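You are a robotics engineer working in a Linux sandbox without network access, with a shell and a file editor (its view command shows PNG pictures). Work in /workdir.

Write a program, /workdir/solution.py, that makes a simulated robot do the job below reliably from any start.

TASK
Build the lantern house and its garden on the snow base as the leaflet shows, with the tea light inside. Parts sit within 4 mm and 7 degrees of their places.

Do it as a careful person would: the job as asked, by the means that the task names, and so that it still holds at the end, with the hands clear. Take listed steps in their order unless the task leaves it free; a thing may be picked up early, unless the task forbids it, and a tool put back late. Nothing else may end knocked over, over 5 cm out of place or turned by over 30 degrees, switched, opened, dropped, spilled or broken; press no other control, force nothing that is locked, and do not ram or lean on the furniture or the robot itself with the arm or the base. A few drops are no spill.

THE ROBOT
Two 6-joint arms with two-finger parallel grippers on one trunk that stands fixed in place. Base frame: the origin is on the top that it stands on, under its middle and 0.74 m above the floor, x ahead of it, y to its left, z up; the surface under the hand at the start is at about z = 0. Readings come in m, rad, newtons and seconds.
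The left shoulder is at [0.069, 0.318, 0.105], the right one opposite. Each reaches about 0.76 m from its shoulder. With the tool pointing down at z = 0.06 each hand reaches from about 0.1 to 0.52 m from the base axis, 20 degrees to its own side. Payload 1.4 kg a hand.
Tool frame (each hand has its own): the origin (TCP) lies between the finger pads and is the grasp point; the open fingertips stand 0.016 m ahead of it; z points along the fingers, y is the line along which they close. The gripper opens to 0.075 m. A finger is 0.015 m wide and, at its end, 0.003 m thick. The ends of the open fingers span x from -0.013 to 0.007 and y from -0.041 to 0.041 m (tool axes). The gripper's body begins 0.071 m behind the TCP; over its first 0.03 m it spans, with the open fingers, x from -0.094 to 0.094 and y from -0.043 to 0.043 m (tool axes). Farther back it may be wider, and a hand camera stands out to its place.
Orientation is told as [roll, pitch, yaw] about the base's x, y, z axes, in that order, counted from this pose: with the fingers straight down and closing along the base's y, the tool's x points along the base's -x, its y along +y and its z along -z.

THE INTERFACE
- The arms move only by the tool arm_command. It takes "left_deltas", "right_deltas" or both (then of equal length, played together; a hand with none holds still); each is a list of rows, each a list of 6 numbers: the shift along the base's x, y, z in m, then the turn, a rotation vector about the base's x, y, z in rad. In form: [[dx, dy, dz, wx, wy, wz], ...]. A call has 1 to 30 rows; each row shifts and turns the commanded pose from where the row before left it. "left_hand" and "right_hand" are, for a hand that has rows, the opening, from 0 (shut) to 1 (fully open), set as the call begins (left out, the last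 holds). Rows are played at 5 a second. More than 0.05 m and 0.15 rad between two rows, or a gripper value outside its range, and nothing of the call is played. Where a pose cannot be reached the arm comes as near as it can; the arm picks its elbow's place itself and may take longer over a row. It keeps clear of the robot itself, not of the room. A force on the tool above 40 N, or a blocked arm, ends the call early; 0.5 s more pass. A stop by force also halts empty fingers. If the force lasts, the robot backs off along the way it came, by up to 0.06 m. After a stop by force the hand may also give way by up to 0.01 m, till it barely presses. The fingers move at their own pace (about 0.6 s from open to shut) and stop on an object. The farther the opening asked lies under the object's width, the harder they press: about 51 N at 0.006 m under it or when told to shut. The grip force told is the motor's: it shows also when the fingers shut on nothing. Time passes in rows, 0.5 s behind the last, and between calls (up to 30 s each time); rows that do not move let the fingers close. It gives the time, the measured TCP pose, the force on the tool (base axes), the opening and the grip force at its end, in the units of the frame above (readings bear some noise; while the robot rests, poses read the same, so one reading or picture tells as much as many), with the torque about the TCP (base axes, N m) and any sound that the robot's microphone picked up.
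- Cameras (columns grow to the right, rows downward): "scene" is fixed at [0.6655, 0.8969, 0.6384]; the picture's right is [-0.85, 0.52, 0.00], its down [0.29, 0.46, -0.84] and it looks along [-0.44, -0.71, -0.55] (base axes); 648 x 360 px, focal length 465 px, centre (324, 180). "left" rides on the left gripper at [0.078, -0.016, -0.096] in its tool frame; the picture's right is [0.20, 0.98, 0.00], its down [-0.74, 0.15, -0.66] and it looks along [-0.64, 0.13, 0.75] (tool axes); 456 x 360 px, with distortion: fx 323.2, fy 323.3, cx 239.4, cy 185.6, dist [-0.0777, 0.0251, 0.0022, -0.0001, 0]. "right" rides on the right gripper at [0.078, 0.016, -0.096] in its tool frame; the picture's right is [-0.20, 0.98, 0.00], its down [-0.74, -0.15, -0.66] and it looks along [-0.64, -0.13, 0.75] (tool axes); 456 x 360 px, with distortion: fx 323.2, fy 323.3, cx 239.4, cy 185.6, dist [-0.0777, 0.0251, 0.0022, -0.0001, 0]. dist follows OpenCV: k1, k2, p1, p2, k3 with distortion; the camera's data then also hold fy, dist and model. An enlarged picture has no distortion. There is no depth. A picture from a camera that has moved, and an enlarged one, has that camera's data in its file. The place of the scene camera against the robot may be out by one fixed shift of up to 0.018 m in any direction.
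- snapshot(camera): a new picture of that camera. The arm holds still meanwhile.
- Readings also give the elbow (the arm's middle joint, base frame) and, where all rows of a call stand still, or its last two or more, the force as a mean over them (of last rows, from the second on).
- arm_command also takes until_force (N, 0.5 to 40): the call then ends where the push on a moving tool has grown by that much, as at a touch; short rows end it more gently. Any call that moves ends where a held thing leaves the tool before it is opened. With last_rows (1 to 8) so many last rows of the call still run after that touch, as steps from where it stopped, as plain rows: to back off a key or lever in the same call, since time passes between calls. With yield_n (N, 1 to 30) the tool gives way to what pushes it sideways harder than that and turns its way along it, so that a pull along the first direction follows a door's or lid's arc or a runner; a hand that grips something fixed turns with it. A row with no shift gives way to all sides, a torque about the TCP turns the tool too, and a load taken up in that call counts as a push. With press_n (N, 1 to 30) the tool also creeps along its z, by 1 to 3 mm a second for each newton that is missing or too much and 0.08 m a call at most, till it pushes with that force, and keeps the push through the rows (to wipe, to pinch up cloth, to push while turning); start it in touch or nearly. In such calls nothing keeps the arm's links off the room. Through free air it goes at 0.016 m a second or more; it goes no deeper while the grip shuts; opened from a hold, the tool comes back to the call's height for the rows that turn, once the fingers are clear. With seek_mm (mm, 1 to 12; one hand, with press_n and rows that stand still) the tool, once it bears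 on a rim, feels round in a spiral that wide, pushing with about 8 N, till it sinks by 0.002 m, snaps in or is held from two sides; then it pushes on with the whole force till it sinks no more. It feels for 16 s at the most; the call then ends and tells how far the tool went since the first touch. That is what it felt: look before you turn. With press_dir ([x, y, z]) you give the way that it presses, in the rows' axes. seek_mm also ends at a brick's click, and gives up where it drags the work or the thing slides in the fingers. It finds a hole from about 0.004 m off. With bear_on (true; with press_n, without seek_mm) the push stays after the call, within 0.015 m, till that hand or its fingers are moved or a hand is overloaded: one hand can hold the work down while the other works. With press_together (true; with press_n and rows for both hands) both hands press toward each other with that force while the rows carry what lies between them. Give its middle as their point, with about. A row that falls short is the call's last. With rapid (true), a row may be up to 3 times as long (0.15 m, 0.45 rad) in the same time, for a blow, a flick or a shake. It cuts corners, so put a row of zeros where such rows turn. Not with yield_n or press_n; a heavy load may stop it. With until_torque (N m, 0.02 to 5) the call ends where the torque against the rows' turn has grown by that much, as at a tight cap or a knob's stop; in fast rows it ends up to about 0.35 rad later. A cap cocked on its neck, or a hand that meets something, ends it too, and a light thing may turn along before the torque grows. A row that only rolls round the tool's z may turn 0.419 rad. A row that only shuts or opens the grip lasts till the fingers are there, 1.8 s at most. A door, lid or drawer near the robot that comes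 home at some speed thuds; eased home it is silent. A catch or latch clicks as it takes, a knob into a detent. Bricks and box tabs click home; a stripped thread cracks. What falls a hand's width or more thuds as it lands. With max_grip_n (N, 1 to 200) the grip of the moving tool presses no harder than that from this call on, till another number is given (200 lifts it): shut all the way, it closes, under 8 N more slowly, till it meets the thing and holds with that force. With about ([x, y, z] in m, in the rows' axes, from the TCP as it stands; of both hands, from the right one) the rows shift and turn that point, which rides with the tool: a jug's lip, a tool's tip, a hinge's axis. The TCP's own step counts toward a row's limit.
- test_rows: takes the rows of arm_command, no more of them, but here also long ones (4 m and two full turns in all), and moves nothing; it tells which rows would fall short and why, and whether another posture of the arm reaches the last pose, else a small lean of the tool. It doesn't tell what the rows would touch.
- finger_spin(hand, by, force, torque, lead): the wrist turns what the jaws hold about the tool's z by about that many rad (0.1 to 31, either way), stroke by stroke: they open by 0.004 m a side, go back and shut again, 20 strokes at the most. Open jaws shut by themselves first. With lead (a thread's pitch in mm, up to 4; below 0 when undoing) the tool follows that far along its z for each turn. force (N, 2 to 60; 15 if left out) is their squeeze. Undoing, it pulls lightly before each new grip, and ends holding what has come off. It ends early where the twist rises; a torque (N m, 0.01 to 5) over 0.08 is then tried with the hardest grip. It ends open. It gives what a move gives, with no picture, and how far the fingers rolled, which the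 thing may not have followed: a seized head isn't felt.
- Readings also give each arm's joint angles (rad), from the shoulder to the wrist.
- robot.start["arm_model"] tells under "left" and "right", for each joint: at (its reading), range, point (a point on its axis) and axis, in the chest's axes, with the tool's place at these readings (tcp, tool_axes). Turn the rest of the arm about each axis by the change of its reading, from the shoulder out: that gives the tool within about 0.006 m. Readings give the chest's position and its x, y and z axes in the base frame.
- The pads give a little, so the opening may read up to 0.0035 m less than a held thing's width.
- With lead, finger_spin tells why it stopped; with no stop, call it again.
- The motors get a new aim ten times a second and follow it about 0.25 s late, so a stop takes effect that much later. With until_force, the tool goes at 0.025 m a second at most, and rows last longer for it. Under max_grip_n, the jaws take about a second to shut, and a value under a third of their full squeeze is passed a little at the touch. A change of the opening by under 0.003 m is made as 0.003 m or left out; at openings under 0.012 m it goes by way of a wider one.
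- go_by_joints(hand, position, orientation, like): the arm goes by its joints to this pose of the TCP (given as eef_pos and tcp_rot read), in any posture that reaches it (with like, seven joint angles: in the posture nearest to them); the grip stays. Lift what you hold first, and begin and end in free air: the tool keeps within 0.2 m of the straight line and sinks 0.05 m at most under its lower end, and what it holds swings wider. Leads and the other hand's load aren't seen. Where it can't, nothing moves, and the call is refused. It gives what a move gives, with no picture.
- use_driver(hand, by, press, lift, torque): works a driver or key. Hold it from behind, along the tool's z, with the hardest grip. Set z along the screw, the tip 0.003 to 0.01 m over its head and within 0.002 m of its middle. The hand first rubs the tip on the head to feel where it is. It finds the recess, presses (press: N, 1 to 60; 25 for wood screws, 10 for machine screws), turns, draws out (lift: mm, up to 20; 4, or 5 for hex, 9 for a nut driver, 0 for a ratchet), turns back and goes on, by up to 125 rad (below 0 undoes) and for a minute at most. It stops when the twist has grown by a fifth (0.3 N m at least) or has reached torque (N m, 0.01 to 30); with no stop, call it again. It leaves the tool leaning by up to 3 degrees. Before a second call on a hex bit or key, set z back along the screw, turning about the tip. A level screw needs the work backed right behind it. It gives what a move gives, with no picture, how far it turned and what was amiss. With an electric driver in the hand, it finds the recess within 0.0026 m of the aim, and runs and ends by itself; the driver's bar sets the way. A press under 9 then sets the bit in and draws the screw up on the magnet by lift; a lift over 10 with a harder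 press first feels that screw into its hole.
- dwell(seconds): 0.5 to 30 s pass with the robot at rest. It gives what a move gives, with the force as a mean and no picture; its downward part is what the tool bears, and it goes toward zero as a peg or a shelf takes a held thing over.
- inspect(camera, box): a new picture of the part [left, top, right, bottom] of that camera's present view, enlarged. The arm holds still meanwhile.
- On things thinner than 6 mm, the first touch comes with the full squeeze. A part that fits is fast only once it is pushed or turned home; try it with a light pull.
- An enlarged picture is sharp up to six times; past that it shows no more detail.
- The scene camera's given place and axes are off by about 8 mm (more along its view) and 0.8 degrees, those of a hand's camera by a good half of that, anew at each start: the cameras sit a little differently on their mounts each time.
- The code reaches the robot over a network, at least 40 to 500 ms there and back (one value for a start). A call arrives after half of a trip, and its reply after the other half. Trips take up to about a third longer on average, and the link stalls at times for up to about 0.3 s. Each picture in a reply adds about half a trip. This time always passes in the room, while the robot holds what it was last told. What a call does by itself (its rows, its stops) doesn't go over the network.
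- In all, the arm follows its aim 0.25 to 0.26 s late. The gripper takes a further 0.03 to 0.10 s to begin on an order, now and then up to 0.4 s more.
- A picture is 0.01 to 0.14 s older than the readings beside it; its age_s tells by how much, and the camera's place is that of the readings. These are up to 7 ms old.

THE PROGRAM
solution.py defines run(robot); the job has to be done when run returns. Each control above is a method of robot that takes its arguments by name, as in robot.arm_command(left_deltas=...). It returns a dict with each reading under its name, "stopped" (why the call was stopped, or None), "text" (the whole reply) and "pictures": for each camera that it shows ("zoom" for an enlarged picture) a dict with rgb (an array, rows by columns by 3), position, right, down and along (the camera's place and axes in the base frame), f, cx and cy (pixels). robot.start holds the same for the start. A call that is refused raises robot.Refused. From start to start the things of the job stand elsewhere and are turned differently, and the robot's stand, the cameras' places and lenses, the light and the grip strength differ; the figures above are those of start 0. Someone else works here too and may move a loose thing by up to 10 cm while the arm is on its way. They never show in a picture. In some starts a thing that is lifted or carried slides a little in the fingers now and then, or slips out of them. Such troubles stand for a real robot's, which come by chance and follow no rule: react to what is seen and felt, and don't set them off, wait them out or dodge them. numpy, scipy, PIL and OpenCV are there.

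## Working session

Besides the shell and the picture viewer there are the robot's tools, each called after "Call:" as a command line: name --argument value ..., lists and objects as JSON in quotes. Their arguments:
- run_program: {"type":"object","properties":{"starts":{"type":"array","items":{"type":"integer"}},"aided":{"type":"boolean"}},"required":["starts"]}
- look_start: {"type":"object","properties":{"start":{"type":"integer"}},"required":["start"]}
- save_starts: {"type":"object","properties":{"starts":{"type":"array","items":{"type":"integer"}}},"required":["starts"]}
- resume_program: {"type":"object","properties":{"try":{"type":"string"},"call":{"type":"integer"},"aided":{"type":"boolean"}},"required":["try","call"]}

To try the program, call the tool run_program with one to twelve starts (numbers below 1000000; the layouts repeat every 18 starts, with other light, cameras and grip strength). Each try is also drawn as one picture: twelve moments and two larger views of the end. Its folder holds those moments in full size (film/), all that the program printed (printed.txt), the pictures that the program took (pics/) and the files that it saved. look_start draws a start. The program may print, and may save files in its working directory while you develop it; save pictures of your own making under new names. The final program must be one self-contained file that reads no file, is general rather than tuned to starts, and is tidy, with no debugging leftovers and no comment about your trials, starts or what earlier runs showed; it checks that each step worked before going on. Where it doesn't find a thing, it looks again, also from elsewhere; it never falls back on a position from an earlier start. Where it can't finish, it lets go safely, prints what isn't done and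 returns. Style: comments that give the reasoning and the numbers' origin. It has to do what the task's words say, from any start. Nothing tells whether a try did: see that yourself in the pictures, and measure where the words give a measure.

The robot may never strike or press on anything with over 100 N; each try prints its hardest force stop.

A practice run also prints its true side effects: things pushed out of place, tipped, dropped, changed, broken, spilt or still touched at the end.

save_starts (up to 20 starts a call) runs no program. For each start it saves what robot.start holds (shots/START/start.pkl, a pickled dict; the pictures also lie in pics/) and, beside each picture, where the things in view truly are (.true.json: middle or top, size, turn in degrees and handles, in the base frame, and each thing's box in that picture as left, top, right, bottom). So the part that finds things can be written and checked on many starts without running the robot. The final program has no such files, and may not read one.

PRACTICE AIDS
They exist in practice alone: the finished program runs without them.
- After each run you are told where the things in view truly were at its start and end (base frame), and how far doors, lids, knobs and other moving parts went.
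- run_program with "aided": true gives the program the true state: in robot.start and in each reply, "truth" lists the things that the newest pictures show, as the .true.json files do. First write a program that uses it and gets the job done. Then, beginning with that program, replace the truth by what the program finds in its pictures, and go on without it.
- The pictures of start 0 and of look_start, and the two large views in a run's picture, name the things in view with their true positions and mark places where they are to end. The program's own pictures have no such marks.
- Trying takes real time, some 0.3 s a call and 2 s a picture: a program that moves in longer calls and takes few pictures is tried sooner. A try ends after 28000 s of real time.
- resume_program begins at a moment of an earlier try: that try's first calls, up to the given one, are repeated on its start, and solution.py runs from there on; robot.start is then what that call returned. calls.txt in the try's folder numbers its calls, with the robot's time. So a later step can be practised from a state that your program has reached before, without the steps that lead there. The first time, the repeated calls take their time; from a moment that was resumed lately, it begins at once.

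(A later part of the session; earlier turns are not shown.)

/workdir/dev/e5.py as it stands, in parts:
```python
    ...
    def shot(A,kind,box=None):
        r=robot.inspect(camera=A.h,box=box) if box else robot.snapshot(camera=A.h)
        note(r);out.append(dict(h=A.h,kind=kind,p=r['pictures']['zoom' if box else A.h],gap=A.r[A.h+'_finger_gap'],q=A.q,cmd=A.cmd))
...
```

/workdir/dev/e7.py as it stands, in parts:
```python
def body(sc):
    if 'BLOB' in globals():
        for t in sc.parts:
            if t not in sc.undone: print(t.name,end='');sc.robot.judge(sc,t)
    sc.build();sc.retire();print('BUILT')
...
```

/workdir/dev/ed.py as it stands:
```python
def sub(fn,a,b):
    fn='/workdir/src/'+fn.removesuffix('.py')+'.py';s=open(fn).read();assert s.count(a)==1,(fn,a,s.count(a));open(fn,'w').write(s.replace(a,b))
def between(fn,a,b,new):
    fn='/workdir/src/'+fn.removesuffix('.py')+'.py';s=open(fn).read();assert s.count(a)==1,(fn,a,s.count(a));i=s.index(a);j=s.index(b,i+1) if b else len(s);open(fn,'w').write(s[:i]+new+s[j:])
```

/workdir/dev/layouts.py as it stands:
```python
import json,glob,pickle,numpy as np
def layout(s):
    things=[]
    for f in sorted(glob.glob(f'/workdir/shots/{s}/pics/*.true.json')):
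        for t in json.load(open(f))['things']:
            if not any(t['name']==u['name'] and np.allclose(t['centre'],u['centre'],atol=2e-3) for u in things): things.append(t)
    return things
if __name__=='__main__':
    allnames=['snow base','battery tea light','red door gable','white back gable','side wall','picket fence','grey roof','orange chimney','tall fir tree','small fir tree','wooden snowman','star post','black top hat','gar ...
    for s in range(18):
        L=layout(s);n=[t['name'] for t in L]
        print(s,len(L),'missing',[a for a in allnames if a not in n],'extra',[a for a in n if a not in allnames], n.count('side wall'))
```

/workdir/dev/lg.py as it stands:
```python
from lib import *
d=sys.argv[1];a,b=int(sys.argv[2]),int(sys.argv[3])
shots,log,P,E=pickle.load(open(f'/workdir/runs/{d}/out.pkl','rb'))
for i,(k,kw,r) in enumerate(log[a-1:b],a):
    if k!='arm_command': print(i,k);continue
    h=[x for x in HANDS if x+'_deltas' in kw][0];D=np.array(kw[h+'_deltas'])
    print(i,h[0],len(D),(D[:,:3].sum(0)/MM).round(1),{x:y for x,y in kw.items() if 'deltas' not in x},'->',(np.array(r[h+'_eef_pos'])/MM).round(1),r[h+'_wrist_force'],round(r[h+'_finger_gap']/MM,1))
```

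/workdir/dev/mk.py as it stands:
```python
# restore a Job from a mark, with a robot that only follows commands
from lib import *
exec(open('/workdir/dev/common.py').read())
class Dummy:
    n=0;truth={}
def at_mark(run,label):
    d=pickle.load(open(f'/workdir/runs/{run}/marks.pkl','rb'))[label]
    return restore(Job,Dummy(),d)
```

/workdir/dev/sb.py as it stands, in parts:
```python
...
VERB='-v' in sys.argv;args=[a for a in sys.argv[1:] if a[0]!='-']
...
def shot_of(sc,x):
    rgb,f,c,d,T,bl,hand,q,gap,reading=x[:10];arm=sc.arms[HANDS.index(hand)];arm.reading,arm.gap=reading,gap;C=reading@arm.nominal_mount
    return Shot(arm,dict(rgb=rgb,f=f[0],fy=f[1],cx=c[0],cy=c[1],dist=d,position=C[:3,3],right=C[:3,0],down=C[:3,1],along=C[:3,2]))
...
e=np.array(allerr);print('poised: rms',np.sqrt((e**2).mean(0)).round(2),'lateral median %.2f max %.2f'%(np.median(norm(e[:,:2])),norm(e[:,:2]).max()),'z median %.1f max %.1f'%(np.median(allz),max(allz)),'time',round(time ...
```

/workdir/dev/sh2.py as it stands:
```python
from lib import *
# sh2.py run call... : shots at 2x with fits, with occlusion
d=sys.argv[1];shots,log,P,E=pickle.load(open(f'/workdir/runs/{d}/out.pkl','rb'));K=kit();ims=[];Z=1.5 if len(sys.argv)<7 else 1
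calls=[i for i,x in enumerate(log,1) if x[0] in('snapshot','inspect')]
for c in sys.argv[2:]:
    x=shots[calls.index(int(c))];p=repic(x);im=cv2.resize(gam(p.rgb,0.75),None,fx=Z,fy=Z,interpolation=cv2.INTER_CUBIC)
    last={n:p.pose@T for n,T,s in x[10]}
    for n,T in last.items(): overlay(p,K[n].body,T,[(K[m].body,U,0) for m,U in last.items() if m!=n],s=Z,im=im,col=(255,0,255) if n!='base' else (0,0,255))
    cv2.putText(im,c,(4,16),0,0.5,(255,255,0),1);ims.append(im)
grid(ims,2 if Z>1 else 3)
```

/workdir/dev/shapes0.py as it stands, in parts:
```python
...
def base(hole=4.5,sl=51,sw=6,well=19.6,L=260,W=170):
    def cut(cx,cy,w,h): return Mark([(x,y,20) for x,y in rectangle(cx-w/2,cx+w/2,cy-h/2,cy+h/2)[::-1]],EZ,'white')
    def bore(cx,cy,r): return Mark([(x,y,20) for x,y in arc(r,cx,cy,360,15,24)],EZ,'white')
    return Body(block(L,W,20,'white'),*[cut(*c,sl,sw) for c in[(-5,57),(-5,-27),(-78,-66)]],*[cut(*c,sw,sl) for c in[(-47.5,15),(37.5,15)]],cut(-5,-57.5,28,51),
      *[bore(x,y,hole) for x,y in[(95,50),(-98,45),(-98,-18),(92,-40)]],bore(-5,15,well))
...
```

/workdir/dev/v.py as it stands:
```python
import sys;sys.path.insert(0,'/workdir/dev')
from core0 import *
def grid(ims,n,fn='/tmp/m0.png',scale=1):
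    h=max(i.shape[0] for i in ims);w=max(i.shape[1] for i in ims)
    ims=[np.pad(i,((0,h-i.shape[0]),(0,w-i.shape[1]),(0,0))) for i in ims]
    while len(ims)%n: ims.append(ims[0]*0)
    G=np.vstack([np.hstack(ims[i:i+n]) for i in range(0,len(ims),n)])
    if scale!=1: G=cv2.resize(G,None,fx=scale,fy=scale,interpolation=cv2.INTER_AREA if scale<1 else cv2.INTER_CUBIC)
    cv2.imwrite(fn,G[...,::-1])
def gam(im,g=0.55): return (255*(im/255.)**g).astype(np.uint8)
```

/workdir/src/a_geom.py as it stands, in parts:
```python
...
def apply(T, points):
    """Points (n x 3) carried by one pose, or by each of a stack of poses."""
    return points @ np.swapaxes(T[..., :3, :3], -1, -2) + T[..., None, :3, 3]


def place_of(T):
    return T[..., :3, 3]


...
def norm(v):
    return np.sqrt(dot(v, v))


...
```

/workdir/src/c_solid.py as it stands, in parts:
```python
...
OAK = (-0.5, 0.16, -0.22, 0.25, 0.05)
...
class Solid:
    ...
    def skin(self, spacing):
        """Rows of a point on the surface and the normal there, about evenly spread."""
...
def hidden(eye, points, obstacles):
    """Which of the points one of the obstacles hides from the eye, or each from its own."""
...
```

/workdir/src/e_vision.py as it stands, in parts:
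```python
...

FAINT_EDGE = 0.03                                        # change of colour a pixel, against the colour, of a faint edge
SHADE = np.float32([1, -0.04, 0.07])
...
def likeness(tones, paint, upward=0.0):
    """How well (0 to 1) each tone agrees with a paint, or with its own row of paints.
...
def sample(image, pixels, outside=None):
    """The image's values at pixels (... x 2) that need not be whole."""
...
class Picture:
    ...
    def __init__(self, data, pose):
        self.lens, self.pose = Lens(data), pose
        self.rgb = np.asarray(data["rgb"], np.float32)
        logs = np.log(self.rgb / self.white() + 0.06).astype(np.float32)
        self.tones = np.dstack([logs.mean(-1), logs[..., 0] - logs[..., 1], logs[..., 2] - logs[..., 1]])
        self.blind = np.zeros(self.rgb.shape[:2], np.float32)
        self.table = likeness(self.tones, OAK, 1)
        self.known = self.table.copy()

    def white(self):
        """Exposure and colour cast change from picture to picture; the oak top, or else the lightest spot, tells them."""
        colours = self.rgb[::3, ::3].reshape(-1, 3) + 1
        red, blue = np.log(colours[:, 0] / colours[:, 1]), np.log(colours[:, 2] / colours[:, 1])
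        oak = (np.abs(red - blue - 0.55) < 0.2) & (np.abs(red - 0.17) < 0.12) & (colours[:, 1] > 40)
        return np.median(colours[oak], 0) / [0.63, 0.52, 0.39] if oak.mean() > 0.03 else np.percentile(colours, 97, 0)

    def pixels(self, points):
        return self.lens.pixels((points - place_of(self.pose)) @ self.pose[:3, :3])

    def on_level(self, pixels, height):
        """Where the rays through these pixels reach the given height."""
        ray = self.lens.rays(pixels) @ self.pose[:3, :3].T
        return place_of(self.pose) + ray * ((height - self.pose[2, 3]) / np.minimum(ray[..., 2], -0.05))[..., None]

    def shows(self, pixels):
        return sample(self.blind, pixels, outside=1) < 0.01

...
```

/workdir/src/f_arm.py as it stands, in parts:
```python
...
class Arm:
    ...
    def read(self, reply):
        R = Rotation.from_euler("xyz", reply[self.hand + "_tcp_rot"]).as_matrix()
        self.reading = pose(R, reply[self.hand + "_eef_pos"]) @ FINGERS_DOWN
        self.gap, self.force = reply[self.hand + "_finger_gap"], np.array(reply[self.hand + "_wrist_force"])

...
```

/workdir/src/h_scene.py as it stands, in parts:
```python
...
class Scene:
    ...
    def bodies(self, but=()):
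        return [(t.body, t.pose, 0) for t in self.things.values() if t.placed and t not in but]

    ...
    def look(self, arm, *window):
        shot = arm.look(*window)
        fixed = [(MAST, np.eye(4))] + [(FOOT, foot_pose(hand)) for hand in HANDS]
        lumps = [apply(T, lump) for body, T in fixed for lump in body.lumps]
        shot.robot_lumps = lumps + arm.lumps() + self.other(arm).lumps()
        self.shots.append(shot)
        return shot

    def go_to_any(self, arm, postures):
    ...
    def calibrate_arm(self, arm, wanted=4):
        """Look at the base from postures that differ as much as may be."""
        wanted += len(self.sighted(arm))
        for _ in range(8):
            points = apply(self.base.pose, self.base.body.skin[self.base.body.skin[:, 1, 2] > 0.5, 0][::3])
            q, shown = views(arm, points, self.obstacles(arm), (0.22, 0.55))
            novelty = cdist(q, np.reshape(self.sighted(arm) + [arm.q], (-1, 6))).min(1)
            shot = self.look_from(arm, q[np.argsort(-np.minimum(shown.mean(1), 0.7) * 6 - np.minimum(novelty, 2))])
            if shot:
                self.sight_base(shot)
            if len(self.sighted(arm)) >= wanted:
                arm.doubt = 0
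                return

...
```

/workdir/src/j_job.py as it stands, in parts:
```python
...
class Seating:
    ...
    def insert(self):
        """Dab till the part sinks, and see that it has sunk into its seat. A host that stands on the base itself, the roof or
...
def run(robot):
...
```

```bash
cd /workdir && cat src/c_solid.py | sed -n 1,202p; cd dev; python lg.py 033_start23 70 80 | cut -c1-120;  python lg.py 033_start23 343 352 | cut -c1-120
```

```text
# ---------------------------------------------------------------- paints
# Brightness when lit, red against green and blue against green (logarithms, for a picture scaled to white), then how
# far brightness and colour stray. Measured on the things in pictures from both hands, under different lights.

WHITE = (0.05, -0.01, 0.01, 0.2, 0.05)
RED = (-0.9, 0.87, 0.05, 0.3, 0.14)
DARK_GREEN = (-1.0, -0.45, -0.23, 0.3, 0.1)
LIGHT_GREEN = (-0.75, -0.34, -0.48, 0.3, 0.09)
ORANGE = (-0.7, 0.52, -0.42, 0.35, 0.11)
GOLD = (-0.5, 0.27, -0.9, 0.35, 0.2)
AMBER = (-0.45, 0.24, -0.55, 0.3, 0.12)
BLUE = (-0.75, -0.42, 0.52, 0.35, 0.2)
SLATE = (-1.05, -0.07, 0.09, 0.3, 0.05)
BLACK = (-1.25, -0.01, 0.02, 0.3, 0.07)
WOOD = (-0.7, 0.28, -0.31, 0.3, 0.07)
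BEECH = (-0.55, 0.25, -0.28, 0.3, 0.05)
BIRCH = (-0.25, 0.13, -0.23, 0.25, 0.06)
OAK = (-0.5, 0.16, -0.22, 0.25, 0.05)


# ---------------------------------------------------------------- solids
# A solid gives distances (for clearance and for what hides what), points on its skin (for colours and for carried
# things) and edges (for fitting it into a picture). An edge is a row of five vectors and a colour: its place, its
# direction, the normals of its two faces, and the way out of the solid.

def along(corners, spacing, closed=True):
    """Points spread along a polygon, and the direction of its side at each."""
    points, directions = [], []
    for a, b in zip(corners, np.roll(corners, -1, 0) if closed else corners[1:]):
        n = max(1, int(round(norm(b - a) / spacing)))
        points.append(a + ((np.arange(n) + 0.5) / n)[:, None] * (b - a))
        directions.append(np.tile(unit(b - a), (n, 1)))
    return np.vstack(points), np.vstack(directions)


def edge_rows(point, direction, face_a, face_b, out=None):
    out = face_a + face_b if out is None else out
    return np.stack(np.broadcast_arrays(point, direction, face_a, face_b, out), -2).reshape(-1, 5, 3)


def carried(T, rows):
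    """Rows of one place and some directions, seen from the frame that T leads to."""
    rows = rows @ T[:3, :3].T
    rows[:, 0] += place_of(T)
    return rows


def swept(vectors, angles):
    """Vectors turned about z by each of the angles."""
    return apply(turn(2, angles), vectors)


class Solid:
    """An outline (mm, in x and z, anticlockwise) extruded along y or, with no thickness, turned about z."""
    CELL, BORDER = 0.4 * MM, 0.02

    def __init__(self, outline, thickness=None, paint=WHITE, at=None):
        flat = np.array(outline, float) * MM
        self.corners = np.insert(flat, 1, 0, 1)
        self.half = None if thickness is None else thickness * MM / 2
        self.paint, self.at = paint, np.eye(4) if at is None else at
        self.size = np.ptp(flat, axis=0).max()
        if not self.half:
            flat = np.vstack([flat, flat[::-1] * [-1, 1]])
        self.low, self.high = flat.min(0) - self.BORDER, flat.max(0) + self.BORDER
        self.cell = max(self.CELL, self.size / 400)
        mask = np.zeros(np.ceil((self.high - self.low) / self.cell).astype(int)[::-1] + 1, np.uint8)
        cv2.fillPoly(mask, [np.round((flat - self.low) / self.cell * 16).astype(np.int32)], 1, shift=4)
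        outside, inside = (cv2.distanceTransform(m, cv2.DIST_L2, cv2.DIST_MASK_PRECISE) for m in (1 - mask, mask))
        self.table = np.where(mask, 1 - inside, outside) * self.cell

    def distance(self, points):
        """Signed distance from the solid."""
        points = (points - place_of(self.at)) @ self.at[:3, :3]
        u = points[..., 0] if self.half else np.hypot(points[..., 0], points[..., 1])
        v = points[..., 2]
        uc, vc = np.clip(u, self.low[0], self.high[0]), np.clip(v, self.low[1], self.high[1])
        d = self.table[((vc - self.low[1]) / self.cell + 0.5).astype(int), ((uc - self.low[0]) / self.cell + 0.5).astype(int)]
        d = d + 0.85 * np.hypot(u - uc, v - vc)
        if not self.half:
            return d
        e = np.abs(points[..., 1]) - self.half
        return np.minimum(np.maximum(d, e), 0) + np.hypot(np.maximum(d, 0), np.maximum(e, 0))

    def skin(self, spacing):
        """Rows of a point on the surface and the normal there, about evenly spread."""
        rim, direction = along(self.corners, spacing, closed=bool(self.half))
        rows = np.stack([rim, np.cross(EY, direction)], 1)
        if self.half:
            x, z = combinations(*(np.arange(a + spacing / 2, b, spacing) for a, b in zip(rim.min(0)[::2], rim.max(0)[::2])))
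            grid = np.stack([x, 0 * x, z], -1)
            grid = grid[self.distance(apply(self.at, grid)) < 0]
            layers = along(np.outer([-1, 1], self.half * EY), spacing, closed=False)[0]
            rows = [rows + [y, 0 * y] for y in layers]
            rows += [np.stack([grid + s * self.half * EY, 0 * grid + s * EY], 1) for s in (-1, 1)]
        else:
            rows = [swept(row, np.linspace(0, 2 * np.pi, int(2 * np.pi * row[0, 0] / spacing) + 1, endpoint=False) + k)
                    for k, row in enumerate(rows)]
        return carried(self.at, np.vstack(rows))

    def edges(self, coarseness=1):
        spacing = max(2 * MM, self.size / 45) * coarseness
        point, direction = along(self.corners, spacing, closed=bool(self.half))
        normal = np.cross(EY, direction)
        ahead = unit(np.roll(self.corners, -1, 0) - self.corners)
        behind = np.roll(ahead, 1, 0)
        convex = np.cross(ahead, behind)[:, 1] > 1e-6
        if not self.half:
            convex &= self.corners[:, 0] > 0
        corner, before, after = self.corners[convex], np.cross(EY, behind[convex]), np.cross(EY, ahead[convex])
        if self.half:
            rows = [edge_rows(point + s * self.half * EY, direction, s * EY, normal) for s in (-1, 1)]
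            rows += [edge_rows(corner + y, EY, before, after)
                     for y in along(np.outer([-1, 1], self.half * EY), spacing, closed=False)[0]]
        else:
            half_facet = np.pi / max(12, int(min(48, 2 * np.pi * self.corners[:, 0].max() / (1.5 * MM)) / coarseness))
            a = np.arange(half_facet, 2 * np.pi, 2 * half_facet)
            rows = [edge_rows(swept(point, a), swept(direction, a), swept(normal, a - half_facet), swept(normal, a + half_facet)),
                    edge_rows(swept(corner, a), swept(EY[None], a), swept(before, a), swept(after, a))]
        return carried(self.at, np.vstack(rows))


class Mark:
    """A line (mm) drawn on a flat face; seen from the side of `facing`, the paint lies to its left."""

    def __init__(self, corners, facing, paint, closed=True):
        self.corners, self.facing, self.paint, self.closed = np.array(corners, float) * MM, facing, paint, closed
        self.at = np.eye(4)

    def edges(self):
        point, direction = along(self.corners, 2.5 * MM, self.closed)
        return carried(self.at, edge_rows(point, direction, self.facing, np.zeros(3), np.cross(direction, self.facing)))


class Body:
    """The shape of a thing: solids, and marks on them, in one frame. Its sketch is a coarse set of its main edges."""

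    def __init__(self, *pieces):
        self.pieces = pieces
        self.solids = [p for p in pieces if isinstance(p, Solid)]
        self.skin, self.skin_paint = painted(self.solids, [s.skin(max(4 * MM, s.size / 18)) for s in self.solids])
        self.dots = self.skin[::len(self.skin) // 40 + 1, 0]
        self.edges, self.edge_paint = painted(pieces, [p.edges() for p in pieces])
        plain = [s for s in self.solids if s.size > 5 * MM]
        self.sketch, self.sketch_paint = painted(plain, [s.edges(coarseness=4) for s in plain])
        self.lumps, self.paints = [s.edges(coarseness=4)[:, 0] for s in plain], {s.paint for s in plain}
        self.middle = (self.edges[:, 0].min(0) + self.edges[:, 0].max(0)) / 2
        self.radius = norm(self.edges[:, 0] - self.middle).max()

    def distance(self, points):
        return np.min([np.ones(points.shape[:-1])] + [s.distance(points) for s in self.solids], 0)

    def pieces_at(self, T):
        pieces = [copy.copy(p) for p in self.pieces]
        for piece in pieces:
            piece.at = T @ piece.at
        return pieces


def painted(pieces, rows):
    """The rows of all the pieces in one array, and the paint of each row."""
    paints = np.repeat([p.paint for p in pieces], [len(r) for r in rows], 0)
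    return np.vstack(rows or [np.zeros((0, 2, 3))]), paints.astype(np.float32)


class Balls:
    """A cluster of balls that can stand in for a body as an obstacle."""

    def __init__(self, centres, radii):
        self.centres, self.radii, self.middle = centres, radii, centres.mean(0)
        self.radius = (norm(centres - self.middle) + radii).max()

    def distance(self, points):
        return (cdist(points.reshape(-1, 3), self.centres) - self.radii).min(1).reshape(points.shape[:-1])


def rectangle(x0, x1, z0, z1):
    return [(x0, z0), (x1, z0), (x1, z1), (x0, z1)]


def arc(radius, x, z, first, last, count):
    return [(x + radius * np.cos(a), z + radius * np.sin(a)) for a in np.linspace(first, last, count) * DEG]


def mirrored(right_half):
    return right_half + [(-x, z) for x, z in right_half[::-1] if x > 0]


def block(length, width, height, paint=WHITE):
    return Solid(rectangle(-length / 2, length / 2, 0, height), width, paint)


def turned(profile, paint=WHITE, at=None):
    return Solid([(0, profile[0][1])] + profile + [(0, profile[-1][1])], None, paint, at)


def rod(radius, z0, z1, paint=WHITE, at=None):
    return turned([(radius, z0), (radius, z1)], paint, at)


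70 snapshot
71 inspect
72 l 5 [ -2.7  -1.7 -19.5] {} -> [343.6 159.4  51.4] [-0.1, 0.0, 0.8] 36.7
73 l 8 [ 0.  0. -0.] {} -> [343.2 157.4  48.7] [0.4, 0.3, -0.1] 36.7
74 snapshot
75 inspect
76 l 16 [-3.6  2.8 -9.4] {} -> [341.5 158.8  38.8] [0.9, 0.0, 0.2] 36.7
77 l 8 [-0.6 -0.4 -5.6] {} -> [342.7 158.1  38.2] [0.7, -0.8, 2.3] 36.7
78 snapshot
79 inspect
80 l 25 [ 3.2 -0.  -4.2] {} -> [342.8 159.   35. ] [0.2, 0.1, 3.1] 36.7
343 l 23 [184.7 226.6  10.7] {} -> [438.1 209.8  77.7] [0.3, -0.6, 0.0] 42.6
344 r 24 [ 161.7  257.6 -526.2] {} -> [452.8  -4.3 204.1] [-0.7, -0.6, -1.0] 75.0
345 snapshot
346 inspect
347 l 4 [ -1.9  -1.2 -15.3] {} -> [435.9 208.5  64.2] [0.7, 0.2, -0.7] 42.6
348 l 8 [ 0. -0.  0.] {} -> [435.  207.6  60.9] [-0.1, -0.4, -0.4] 42.6
349 l 8 [1.  0.7 0.6] {} -> [435.9 209.1  61.9] [-1.2, -0.5, 0.3] 42.6
350 snapshot
351 inspect
352 l 6 [ 0.4  0.2 28. ] {} -> [437.8 209.5  85.8] [-0.9, -0.4, -1.1] 42.6
```

```bash
cd /workdir/dev && python sh2.py 033_start23 74 75 78 79 350 351
```

```text
(no output)
```

View /tmp/m0.png

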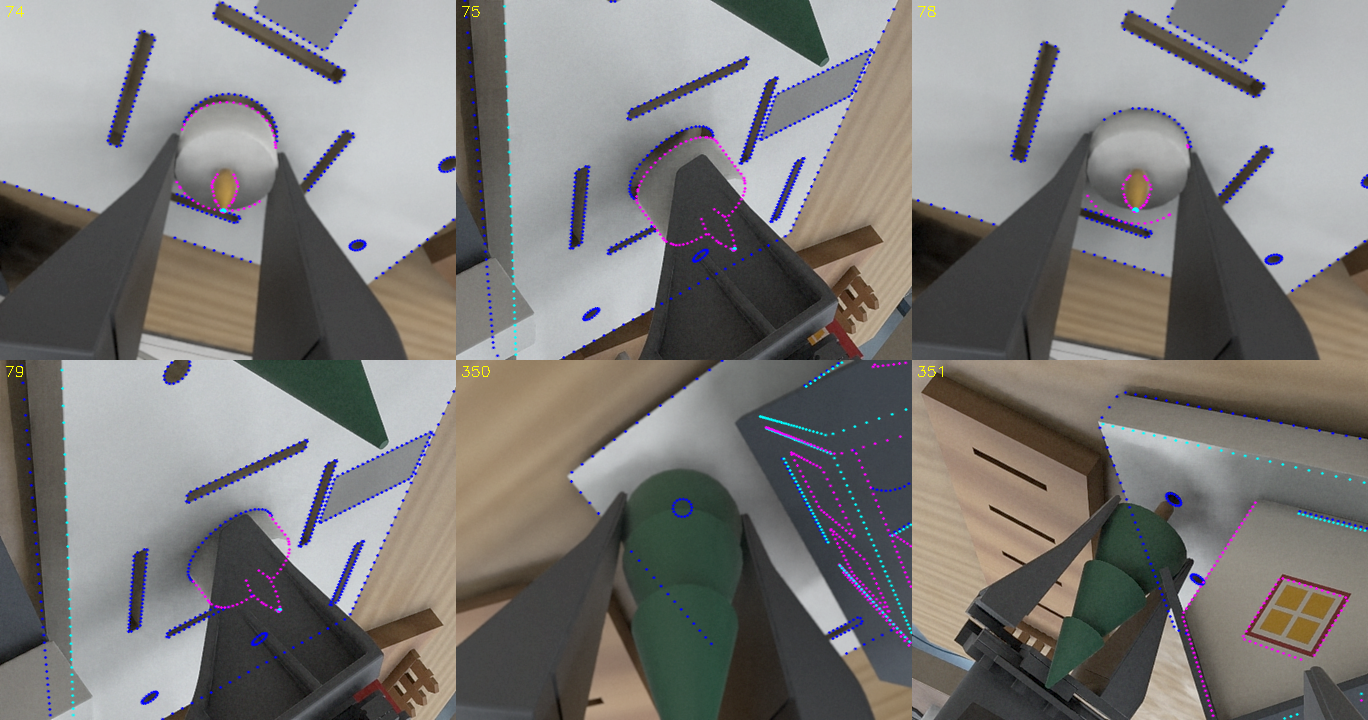

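```bash
cd /workdir && sed -n '/# mark snowman/,/# mark fence/p' runs/033_start20/printed.txt | cut -c1-130; cd dev; python lg.py 033_start20 378 412 | cut -c1-100 | grep -v " l "; cat sb.py
```

```text
# mark snowman 362 220
   track r snowman  0.77 130 [ 3.4 -0.2 -1.4] [-0.1  0.  -0.3]
   face 76 154 2.2
  plan left 0.6 0 10 
   track l snowman  0.81 137 [-0.3  0.2  0.3] [-0.   0.1  0.9]
  plan left 0.7 0 10 
   track l snowman  0.76 113 [-0.8  0.4  0.7] [-0.1 -0.3 -0. ]
  grip [-0.4  0.9  0.8  0.   0.1 -0.3] gap 33.9 36.0
  watch 200 0.9 0.82 0.43 [-0.85  0.01 -0.52] 0.01
   track l base  0.71 24 [-0.9 -2.4  0.5] [ 0.  -0.  -0.3]
   track r base  0.37 105 [-2.6 -0.3 -0.6] [0.3 0.1 0.4]
   track l snowman  0.71 79 [ 0.1  0.2 -0.2] [0.2 0.1 0. ]
   = foot [-0.7  4.5 19.6] true-est [-2.  1.  2.] tilt 1 0.6
# mark over snowman 380 229
   track l base  0.76 22 [ 0.6  0.9 -0.2] [-0.   0.   0.1]
   track r base WIDE 0.49 107 [  4.4  24.5 -11.8] [ 0.7 -0.   0. ]
   track l snowman  0.68 75 [-0.   0.1  0. ] [-0.1 -0.1 -0. ]
   = foot [ 0.7 -0.5  3.2] true-est [-2.  2.  2.] tilt 0 0.3
   dab [-0.   0.  -0.1] [-1.4  0.1 -2.4] [ 1.4 -0.2  1.8]
     on [-1.4  0.9 -2.6] [-0.1 -0.5  4.5]
   dab [ 1.  -1.2 -2.3] [ 0.2  0.4 -2.6] [-0.1 -0.8  3.5]
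   dab [ 1.  -1.4 -2.4] [ 0.4 -3.  -9.1] [ 0.1 -0.6  0. ]
     on [  0.5  -2.4 -12.6] [-0.1 -0.5  1.1]
     on [  0.5  -2.3 -12.6] [ 0.3 -0.2  1.7]
   track l base  0.66 19 [-0.  -0.1  0. ] [ 0. -0. -0.]
   track r base WIDE 0.6 88 [  4.6  23.9 -11.3] [ 0.7 -0.3 -0.2]
   track r snowman WIDE 0.64 47 [ 1.1 -3.1  2.2] [-5.   5.5  0. ]
   track l snowman  0.7 78 [ 0.  0. -0.] [ 0.  -0.1 -0. ]
   fused [ 3.  -1.2  1.5 -1.   1.  -0.4] [-1.9 -1.8  0.7 -4.   4.4  0.3] 3.3
   = foot [  4.5  -0.6 -11. ] true-est [-5.  0.  1.] tilt 1 0.8
   home False [ 4.5 -0.6 -1. ] [ 0.3 -0.2  1.7]
   dab [-0.6  1.1 -0.9] [ 0.6  1.2 -1.1] [-1.   0.   2.8]
   dab [-0.6  2.8 -0.9] [-0.6  3.6 -1.1] [-0.6 -0.3  3.8]
   track l base  0.67 20 [ 2.7 -2.   0.4] [ 0.  -0.  -0.1]
   track r base  0.36 78 [ 0.7  0.5 -0.5] [0.1 0.2 0. ]
the base is not where it was; trying again
   track r base  0.83 360 [ 1.  -1.8 -0.3] [ 0.2  0.1 -0. ]
  watch 194 0.9 0.8 0.43 [-0.86 -0.06 -0.51] -0.0
   track l base  0.74 29 [ 1.3 -0.3  0. ] [ 0.  -0.  -0.1]
   track r base  0.47 138 [-1.6 -0.2  0.5] [ 0.3 -0.   0.2]
   track l snowman  0.66 75 [-0.9 -0.5  3.1] [-0.4 -0.7 -0.1]
   = foot [ 0.1 -0.3 15.6] true-est [-1.  1.  0.] tilt 1 0.8
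# mark over snowman 410 250
   track l base  0.73 24 [ 0.3  0.8 -0.2] [-0.   0.   0.1]
   track r base  0.38 81 [-1.7 -1.   0.7] [ 0.3 -0.1  0.1]
   track l snowman  0.69 78 [-0.5  0.1  0.7] [-0.2 -0.2  0. ]
   = foot [ 1.4 -0.2  3.5] true-est [-1.  1.  2.] tilt 0 0.3
   dab [-0.1  0.  -0. ] [-1.7  0.  -1.6] [0.8 0.6 0.6]
     on [-1.4  1.  -2. ] [-1.   0.5  4. ]
   dab [ 0.5 -0.8 -1.5] [-0.1 -0.3 -1.8] [ 0.6 -0.3  2.1]
   dab [ 1.2 -1.4 -1.6] [-0.  -1.6 -6.5] [-1.4  0.1 -0.7]
     on [  0.9  -1.8 -11.7] [ 0.7  0.4 -0.3]
     on [  0.9  -2.  -11.7] [-0.1 -0.3  0.8]
   track l base  0.62 21 [ 0.1 -0.6  0.1] [ 0.  -0.  -0.1]
   track r base  0.6 86 [ 4.5 14.5 -5. ] [-0.  -0.   0.3]
   track r snowman WIDE 0.56 64 [-1.8 -5.2  3.1] [-2.2  2.1 -0.2]
   track l snowman  0.66 74 [-0.1  0.1  0.2] [ 0.1 -0.   0. ]
   fused [ 0.6 -1.1  1.5 -0.7  0.8 -0.3] [-2.4 -3.9  1.8 -1.5  1.2  0.1] 2.2
   = foot [  2.9  -1.8 -10.4] true-est [-3.  2.  0.] tilt 1 1.1
   home True [ 2.9 -1.8 -0.4] [-0.1 -0.3  0.8]
   track l base  0.88 66 [ 0.1 -3.1 -0.1] [-0.  -0.  -0.2]
   track r base WIDE 0.46 128 [-0.7 -0.5 -0.2] [ 0.8 -0.9 -1.8]
   track l snowman  0.57 82 [-0.  -0.1 -0.2] [0.1 0.4 0. ]
   = foot [  0.1  -0.1 -10.2] true-est [-1.  0.  0.] tilt 0 0.4
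   sits True True [ 0.3  0.  -0.2 -0.2  0.4  0. ]
   track r base  0.59 85 [ 1.8 -1.2 -1.1] [ 0.1  0.1 -0. ]
   track r snowman  0.71 119 [ 0.4  0.5 -0.5] [-0.1 -0.2  0.8]
   face 0 -42 3.0
  TRUE [-1.  0.  0.] foot 0.01 tilt 0 yaw 0 base [0.316, 0.303] -41.0
# mark fence 432 264
378 r 23 [ -58.   205.9 -575.6] {} -> [224.5 -39.4 157.1] [2.2, 1.5, 1.4] 75.0
379 snapshot
380 inspect
383 snapshot
384 inspect
392 snapshot
393 inspect
400 snapshot
401 inspect
404 r 20 [-38.2 228.2  72.4] {} -> [185.  187.1 227.9] [-0.2, -1.6, 0.3] 75.0
405 snapshot
406 r 24 [  96.2 -434.1  503.2] {} -> [ 282.8 -244.5  731.2] [0.5, -0.5, -1.0] 75.0
408 r 23 [ -53.   202.3 -571.3] {} -> [230.6 -42.2 161.7] [0.6, 0.4, 0.8] 75.0
409 snapshot
410 inspect
# seating benchmark: replay recorded picture pairs through Seating.sight; the truth is where the foot ended up
from mk import *
import io,contextlib
VERB='-v' in sys.argv;args=[a for a in sys.argv[1:] if a[0]!='-']
RUNS=[a for a in args if a[0].isdigit()] or ['030_start25','030_start21'];ONLY=[a for a in args if not a[0].isdigit()]
REP=1 if VERB else 2
def shot_of(sc,x):
    rgb,f,c,d,T,bl,hand,q,gap,reading=x[:10];arm=sc.arms[HANDS.index(hand)];arm.reading,arm.gap=reading,gap;C=reading@arm.nominal_mount
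    return Shot(arm,dict(rgb=rgb,f=f[0],fy=f[1],cx=c[0],cy=c[1],dist=d,position=C[:3,3],right=C[:3,0],down=C[:3,1],along=C[:3,2]))
allerr=[];allz=[];t0=time.time()
for run in RUNS:
    shots,log,P,E=pickle.load(open(f'/workdir/runs/{run}/out.pkl','rb'));M=pickle.load(open(f'/workdir/runs/{run}/marks.pkl','rb'))
    calls=[i for i,x in enumerate(log,1) if x[0] in('snapshot','inspect')];at=dict(zip(calls,shots))
    for label,m in M.items():
        if not label.startswith('over'): continue
        name=label[5:].rstrip('+')
        if ONLY and not any(o in name for o in ONLY): continue
        end=next((i for i in range(m['n']+1,len(log)+1) if any(k.endswith('_hand') for k in log[i-1][1])),None)
        if end is None: continue
        pairs=[c for c in calls if m['n']-1<=c<end and c+1 in at and c-1 not in at]
        if not pairs or pairs[0]!=m['n']-1: continue
        home=at[pairs[-1]][9];out=[]
        for rep in range(REP):
            rng=np.random.default_rng(rep+m['n']);sc=restore(Job,Dummy(),copy.deepcopy(m));th=sc.things[name];arm=th.host;Dummy.compare=lambda *a:None
            if not th.target.host: break
            th.on_host=moved(th.on_host,rng.normal(size=6)*np.array([3,0.15,3,0.7,6,0.3] if '-w' in sys.argv else [1.2,0.15,1.2,0.7,0.6,0.3])*np.repeat([MM,DEG],3),np.eye(4))
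            root=th.target.host.root;root.pose=stepped(root.pose,rng.normal(size=6)*np.array([6,6,1.5,0.1,0.1,1] if '-w' in sys.argv else [2,2,1,0.1,0.1,0.3])*np.repeat([MM,DEG],3))
            se=Seating(sc,arm,np.eye(4));se.watcher=sc.other(arm);res=[]
            for n,c in enumerate(pairs[:-1][:3]):
                ss={at[k][6]:shot_of(sc,at[k]) for k in(c,c+1)};sc.look=lambda a,*w:ss[a.hand]
                buf=io.StringIO()
                try:
                    with contextlib.redirect_stdout(sys.stdout if VERB else buf): se.sight()
                except Trouble as e: res.append(str(e));break
                arm.reading=home;err=se.foot()-se.bottom
                z=np.sqrt(err@np.linalg.solve(se.spread+(0.4*MM)**2*np.eye(3),err))
                res.append('%-17s z%3.1f'%(' '.join('%.1f'%v for v in err/MM),z))
                if VERB: print('  >',c,res[-1],(np.sqrt(np.linalg.eigvalsh(se.spread))/MM).round(1))
                if n==1: allerr.append(err/MM);allz.append(z)
            print('%s %-11s'%(run[-2:],name),' | '.join(res))
e=np.array(allerr);print('poised: rms',np.sqrt((e**2).mean(0)).round(2),'lateral median %.2f max %.2f'%(np.median(norm(e[:,:2])),norm(e[:,:2]).max()),'z median %.1f max %.1f'%(np.median(allz),max(allz)),'time',round(time.time()-t0))
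```

```bash
cd /workdir/dev && python sh2.py 033_start20 380 383 384 393
```

```text
(no output)
```

View /tmp/m0.png

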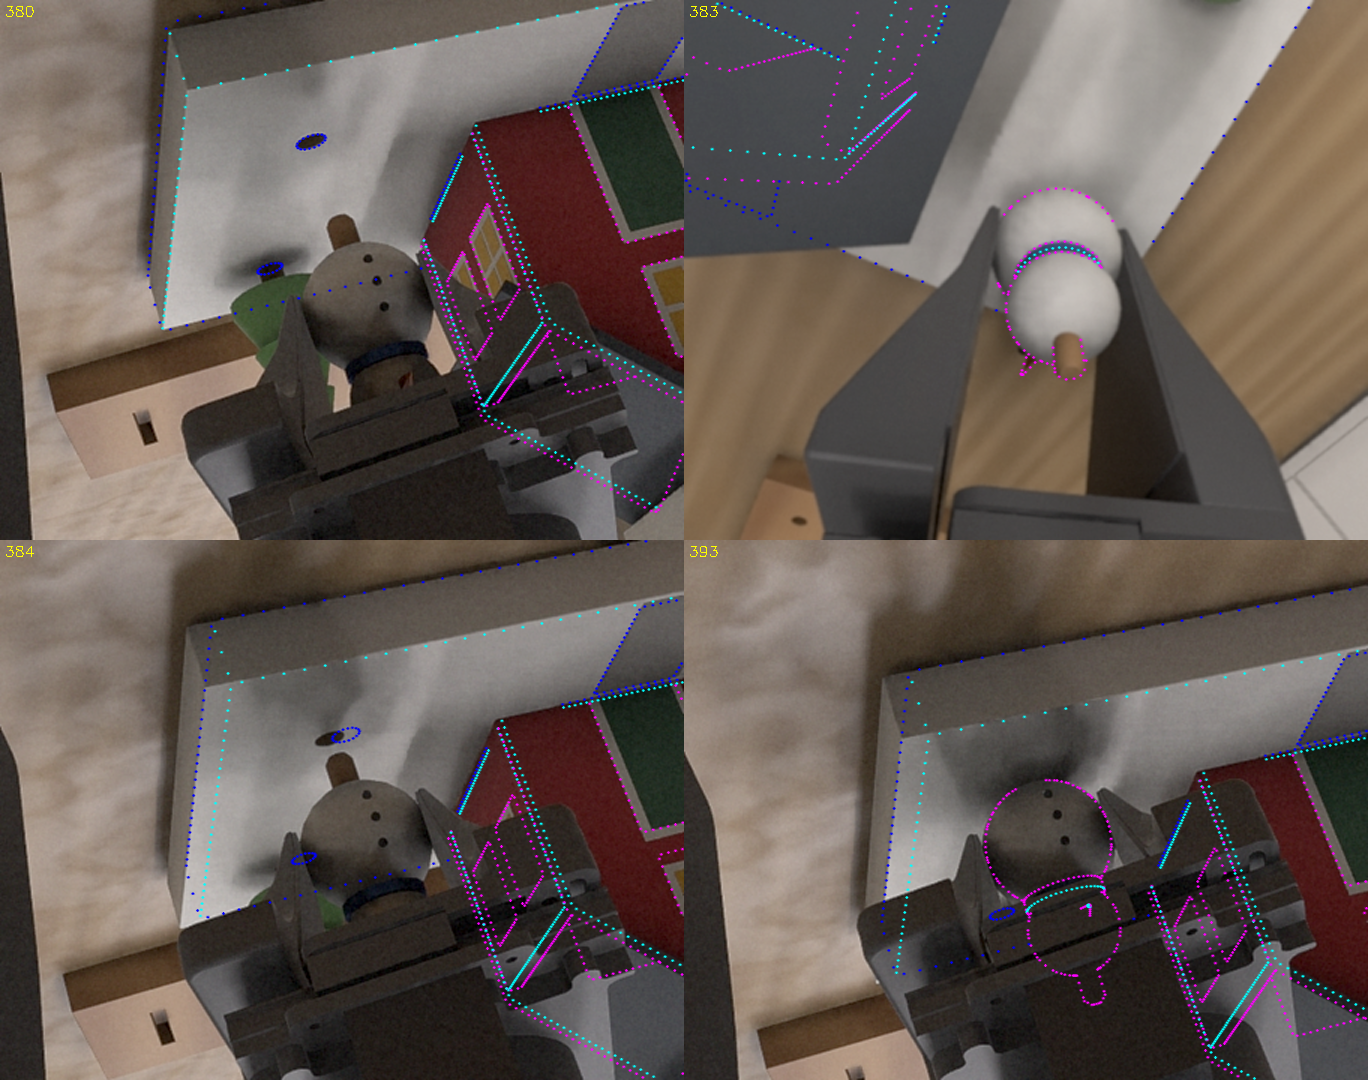

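```bash
cd /workdir && rm -rf /tmp/src_v33 && cp -r src /tmp/src_v33 && cd dev && cat lib.py | head -30 && python - <<'EOF'
import re
s=open('sb.py').read()
s=s.replace("or ['030_start25','030_start21']","or ['030_start25','030_start21','031_start39','033_start20','033_start23']").replace("REP=1 if VERB else 2","REP=1")
s=s.replace("ss={at[k][6]:shot_of(sc,at[k]) for k in(c,c+1)};sc.look=lambda a,*w:ss[a.hand]","ss={at[k][6]:shot_of(sc,at[k]) for k in(c,c+1)}\n                for a in sc.arms: a.look=lambda *w,a=a:ss[a.hand]")
s=s.replace("pairs[:-1][:3]","pairs[:-1][:2]+pairs[-1:]")
s=s.replace("                arm.reading=home;err","                txt=buf.getvalue();stat['n']+=1;stat['fused']+='fused' in txt;stat['wide']+=txt.count('WIDE');sup+=[float(x) for x in re.findall(r'track . (?:base|rack) \\w* ([\\d.]+)',txt)]\n                arm.reading=home;err")
s=s.replace("allerr=[];","stat=dict(n=0,fused=0,wide=0,lost=0);sup=[];allerr=[];").replace("res.append(str(e));break","res.append(str(e));stat['lost']+=1;break")
s=s.replace("if n==1: allerr","if n>=1: allerr").replace("print('%s %-11s'%(run[-2:],name),' | '.join(res))","if '-q' not in sys.argv or any(len(r)>23 or norm(np.array(r.split()[:2],float))>1.6 for r in res): print('%s %-11s'%(run[-2:],name),' | '.join(res))")
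s+="print(stat,'support',np.percentile(sup,[5,25,50]).round(2),'lateral 75/90',np.percentile(norm(e[:,:2]),[75,90]).round(2))\n"
open('sb.py','w').write(s)
EOF
export OMP_NUM_THREADS=1; (timeout 560 python sb.py -q 030_start25 030_start21 031_start39 > /tmp/a.txt 2>&1 &  timeout 560 python sb.py -q 033_start20 033_start23 > /tmp/b.txt 2>&1; wait); cat /tmp/a.txt /tmp/b.txt
```

```text
import sys,pickle,time,glob,os
for _f in sorted(glob.glob('/workdir/src/*.py')): exec(compile(open(_f).read(),_f,'exec'))
sys.path.insert(0,'/workdir/dev')
from v import grid,gam
from layouts import layout
np.set_printoptions(precision=4,suppress=True,linewidth=170)
cam_T=camera_pose
def overlay(pic,body,T,obs=(),s=2,g=0.7,im=None,col=(255,0,255)):
    if im is None: im=cv2.resize(gam(pic.rgb,g),None,fx=s,fy=s,interpolation=cv2.INTER_CUBIC)
    o=Outline(pic,body,T,obs,2);px,cr=o.pixels,o.creases
    for p,c in zip(px,cr): cv2.circle(im,tuple(np.round(((p+.5)*s-.5)*16).astype(int)),12,(0,255,255) if c else col,-1,cv2.LINE_AA,4)
    return im
NAMES={'snow base':'base','battery tea light':'tea light','red door gable':'red gable','white back gable':'white gable','picket fence':'fence','grey roof':'roof','orange chimney':'chimney','tall fir tree':'tall tree','small fir tree':'small tree','wooden snowman':'snowman','star post':'star','black top hat':'hat','garden block':'garden block','wall block':'rack','lantern house leaflet':'leaflet'}
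def true_poses(L):
    P={NAMES[t['name']]:standing(*t['centre'][:2],t['foot_top_z'][0],t['yaw']*DEG) for t in L if t['name'] in NAMES}
    if 'rack' not in P: P['rack']=P['white gable']@spot(0,-105,-6.5)
    for n,y in RACK_SLOTS.items():
        if n not in P: P[n]=P['rack']@spot(0,y,6.5)
    if 'leaflet' not in P: P['leaflet']=standing(0.645,P['base'][1,3],0,-np.pi/2)
    return P
def repic(x):
    rgb,f,c,d,T,bl=x[:6];p=Picture(dict(rgb=rgb,f=f[0],fy=f[1],cx=c[0],cy=c[1],dist=d),pose(rot(rotvec(T[:3,:3])),T[:3,3]));p.blind=bl.astype(np.float32);return p
25 tea light   0.9 -0.8 0.5      z2.3 | 1.1 -0.4 0.2      z2.1 | -3.1 7.6 1.8      z8.9
25 left wall   -0.6 1.5 0.8      z2.8 | -0.1 0.4 0.6      z1.0 | 0.0 0.3 0.7       z1.0
25 hat         2.1 0.2 -0.4      z3.3 | 1.8 0.5 -0.7      z3.3 | 0.7 0.4 0.0       z1.2
39 tea light   1.9 -0.3 0.5      z3.5 | 1.2 -0.2 0.3      z2.2 | 0.6 -0.7 0.5      z1.9
39 right wall  -1.1 -1.8 0.8     z3.5 | 0.2 -0.4 0.6      z1.1 | 0.1 -0.4 0.6      z0.9
39 white gable -2.3 -0.1 0.0     z2.5 | -1.1 -0.1 -0.2    z1.1 | -1.8 0.1 0.7      z1.7
39 roof        -1.3 2.9 1.6      z4.8 | 0.3 -0.2 1.1      z1.9 | 0.7 -0.1 1.4      z2.7
poised: rms [0.71 1.08 0.61] lateral median 0.48 max 8.20 z median 1.1 max 8.9 time 202
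{'n': 90, 'fused': 86, 'wide': 8, 'lost': 0} support [0.67 0.78 0.86] lateral 75/90 [0.93 1.21]
20 snowman     the base is not where it was
20 snowman     1.3 -0.1 -1.5     z1.4 | the base is not where it was
20 fence       1.2 -0.3 -1.6     z2.3 | 0.4 0.5 -1.3      z2.2 | the rack is not where it was
20 fence       -2.0 2.7 -2.1     z2.7 | -2.9 2.3 -2.6     z2.2 | -3.3 1.9 -2.5     z1.7
23 tea light   4.5 6.5 0.3       z13.8 | 5.1 7.1 0.1       z15.3 | 0.2 -2.8 -4.6     z4.3
23 tea light   1.2 -0.8 0.6      z2.4 | 1.9 0.0 -0.0      z3.3 | 0.5 -0.4 0.4      z1.0
23 tall tree   the base is not where it was
23 tall tree   0.0 -63.4 0.7     z89.6 | the base is not where it was
23 tall tree   -0.0 0.3 0.3      z0.6 | 1.7 2.5 1.2       z2.0 | 1.6 3.6 2.0       z2.5
poised: rms [1.22 1.47 1.11] lateral median 0.65 max 8.75 z median 1.4 max 15.3 time 158
{'n': 67, 'fused': 60, 'wide': 7, 'lost': 5} support [0.4  0.73 0.86] lateral 75/90 [1.07 2.97]
```

```bash
cd /workdir && python - <<'EOF'
import sys;sys.path.insert(0,'dev')
from ed import *
sub('src/e_vision.py','''        logs = np.log(self.rgb / self.white() + 0.06).astype(np.float32)
        self.tones = np.dstack([logs.mean(-1), logs[..., 0] - logs[..., 1], logs[..., 2] - logs[..., 1]])
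        self.blind = np.zeros(self.rgb.shape[:2], np.float32)
        self.table = likeness(self.tones, OAK, 1)
        self.known = self.table.copy()
''','''        self.blind = np.zeros(self.rgb.shape[:2], np.float32)
        self.scale_to(self.white())
        self.table = likeness(self.tones, OAK, 1)
        self.known = self.table.copy()

    def scale_to(self, white):
        logs = np.log(self.rgb / white + 0.06).astype(np.float32)
        self.tones = np.dstack([logs.mean(-1), logs[..., 0] - logs[..., 1], logs[..., 2] - logs[..., 1]])

    def balance(self, points):
        """Glare on the oak misleads; where these points of a white top are in view, the lighter ones tell white better."""
        pixels = self.pixels(points)
        pixels = pixels[self.shows(pixels)]
        tones = sample(self.tones, pixels)
        pixels = pixels[(norm(tones[:, 1:]) < 0.2) & (tones[:, 0] > -0.9)]
        if len(pixels) > 10:
            self.scale_to(np.percentile(sample(self.rgb, pixels), PCT, 0))
''')
sub('src/e_vision.py','FAINT_EDGE = ','import os;PCT=float(os.environ.get("PCT",80))\nFAINT_EDGE = ')
sub('src/h_scene.py','''        self.shots.append(shot)
        return shot
''','''        if self.base.found:
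            top = apply(self.base.pose, self.base.body.top)
            shot.balance(top[~hidden(place_of(shot.pose), top, self.bodies([self.base]))])
        self.shots.append(shot)
        return shot
''')
sub('src/h_scene.py','self.base.body.skin[self.base.body.skin[:, 1, 2] > 0.5, 0][::3]','self.base.body.top[::3]')
sub('src/c_solid.py','''        self.dots = self.skin[::len(self.skin) // 40 + 1, 0]
''','''        self.dots, self.top = self.skin[::len(self.skin) // 40 + 1, 0], self.skin[self.skin[:, 1, 2] > 0.5, 0]
''')
EOF
cd dev; export OMP_NUM_THREADS=1; (timeout 560 python sb.py -q 030_start25 030_start21 031_start39 > /tmp/a.txt 2>&1 &  timeout 560 python sb.py -q 033_start20 033_start23 > /tmp/b.txt 2>&1; wait); cat /tmp/a.txt /tmp/b.txt
```

```text
25 tea light   0.9 -0.8 0.5      z2.3 | 1.1 -0.4 0.2      z2.1 | -3.1 7.6 1.8      z8.9
25 left wall   -0.6 1.5 0.8      z2.8 | -0.1 0.4 0.6      z1.0 | 0.0 0.3 0.7       z1.0
25 hat         2.1 0.2 -0.4      z3.3 | 1.8 0.5 -0.7      z3.3 | 0.7 0.4 0.0       z1.2
39 tea light   1.9 -0.3 0.5      z3.5 | 1.2 -0.2 0.3      z2.2 | 0.6 -0.7 0.5      z1.9
39 right wall  -1.1 -1.8 0.8     z3.5 | 0.2 -0.4 0.6      z1.1 | 0.1 -0.4 0.6      z0.9
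39 white gable -2.3 -0.1 0.0     z2.5 | -1.1 -0.1 -0.2    z1.1 | -1.8 0.1 0.7      z1.7
39 roof        -1.3 2.9 1.6      z4.8 | 0.3 -0.2 1.1      z1.9 | 0.7 -0.1 1.4      z2.7
poised: rms [0.71 1.08 0.61] lateral median 0.48 max 8.20 z median 1.1 max 8.9 time 196
{'n': 90, 'fused': 86, 'wide': 8, 'lost': 0} support [0.67 0.78 0.86] lateral 75/90 [0.93 1.21]
20 snowman     the base is not where it was
20 snowman     1.3 -0.1 -1.5     z1.4 | the base is not where it was
20 fence       1.2 -0.3 -1.6     z2.3 | 0.4 0.5 -1.3      z2.2 | the rack is not where it was
20 fence       -2.0 2.7 -2.1     z2.7 | -2.9 2.3 -2.6     z2.2 | -3.3 1.9 -2.5     z1.7
23 tea light   4.5 6.5 0.3       z13.8 | 5.1 7.1 0.1       z15.3 | 0.2 -2.8 -4.6     z4.3
23 tea light   1.2 -0.8 0.6      z2.4 | 1.9 0.0 -0.0      z3.3 | 0.5 -0.4 0.4      z1.0
23 tall tree   the base is not where it was
23 tall tree   0.0 -63.4 0.7     z89.6 | the base is not where it was
23 tall tree   -0.0 0.3 0.3      z0.6 | 1.7 2.5 1.2       z2.0 | 1.6 3.6 2.0       z2.5
poised: rms [1.22 1.47 1.11] lateral median 0.65 max 8.75 z median 1.4 max 15.3 time 155
{'n': 67, 'fused': 60, 'wide': 7, 'lost': 5} support [0.4  0.73 0.86] lateral 75/90 [1.07 2.97]Traceback (most recent call last):
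  File "<stdin>", line 3, in <module>
  File "/workdir/dev/ed.py", line 2, in sub
    fn='/workdir/src/'+fn.removesuffix('.py')+'.py';s=open(fn).read();assert s.count(a)==1,(fn,a,s.count(a));open(fn,'w').write(s.replace(a,b))
                                                      ~~~~^^^^
FileNotFoundError: [Errno 2] No such file or directory: '/workdir/src/src/e_vision.py'
```

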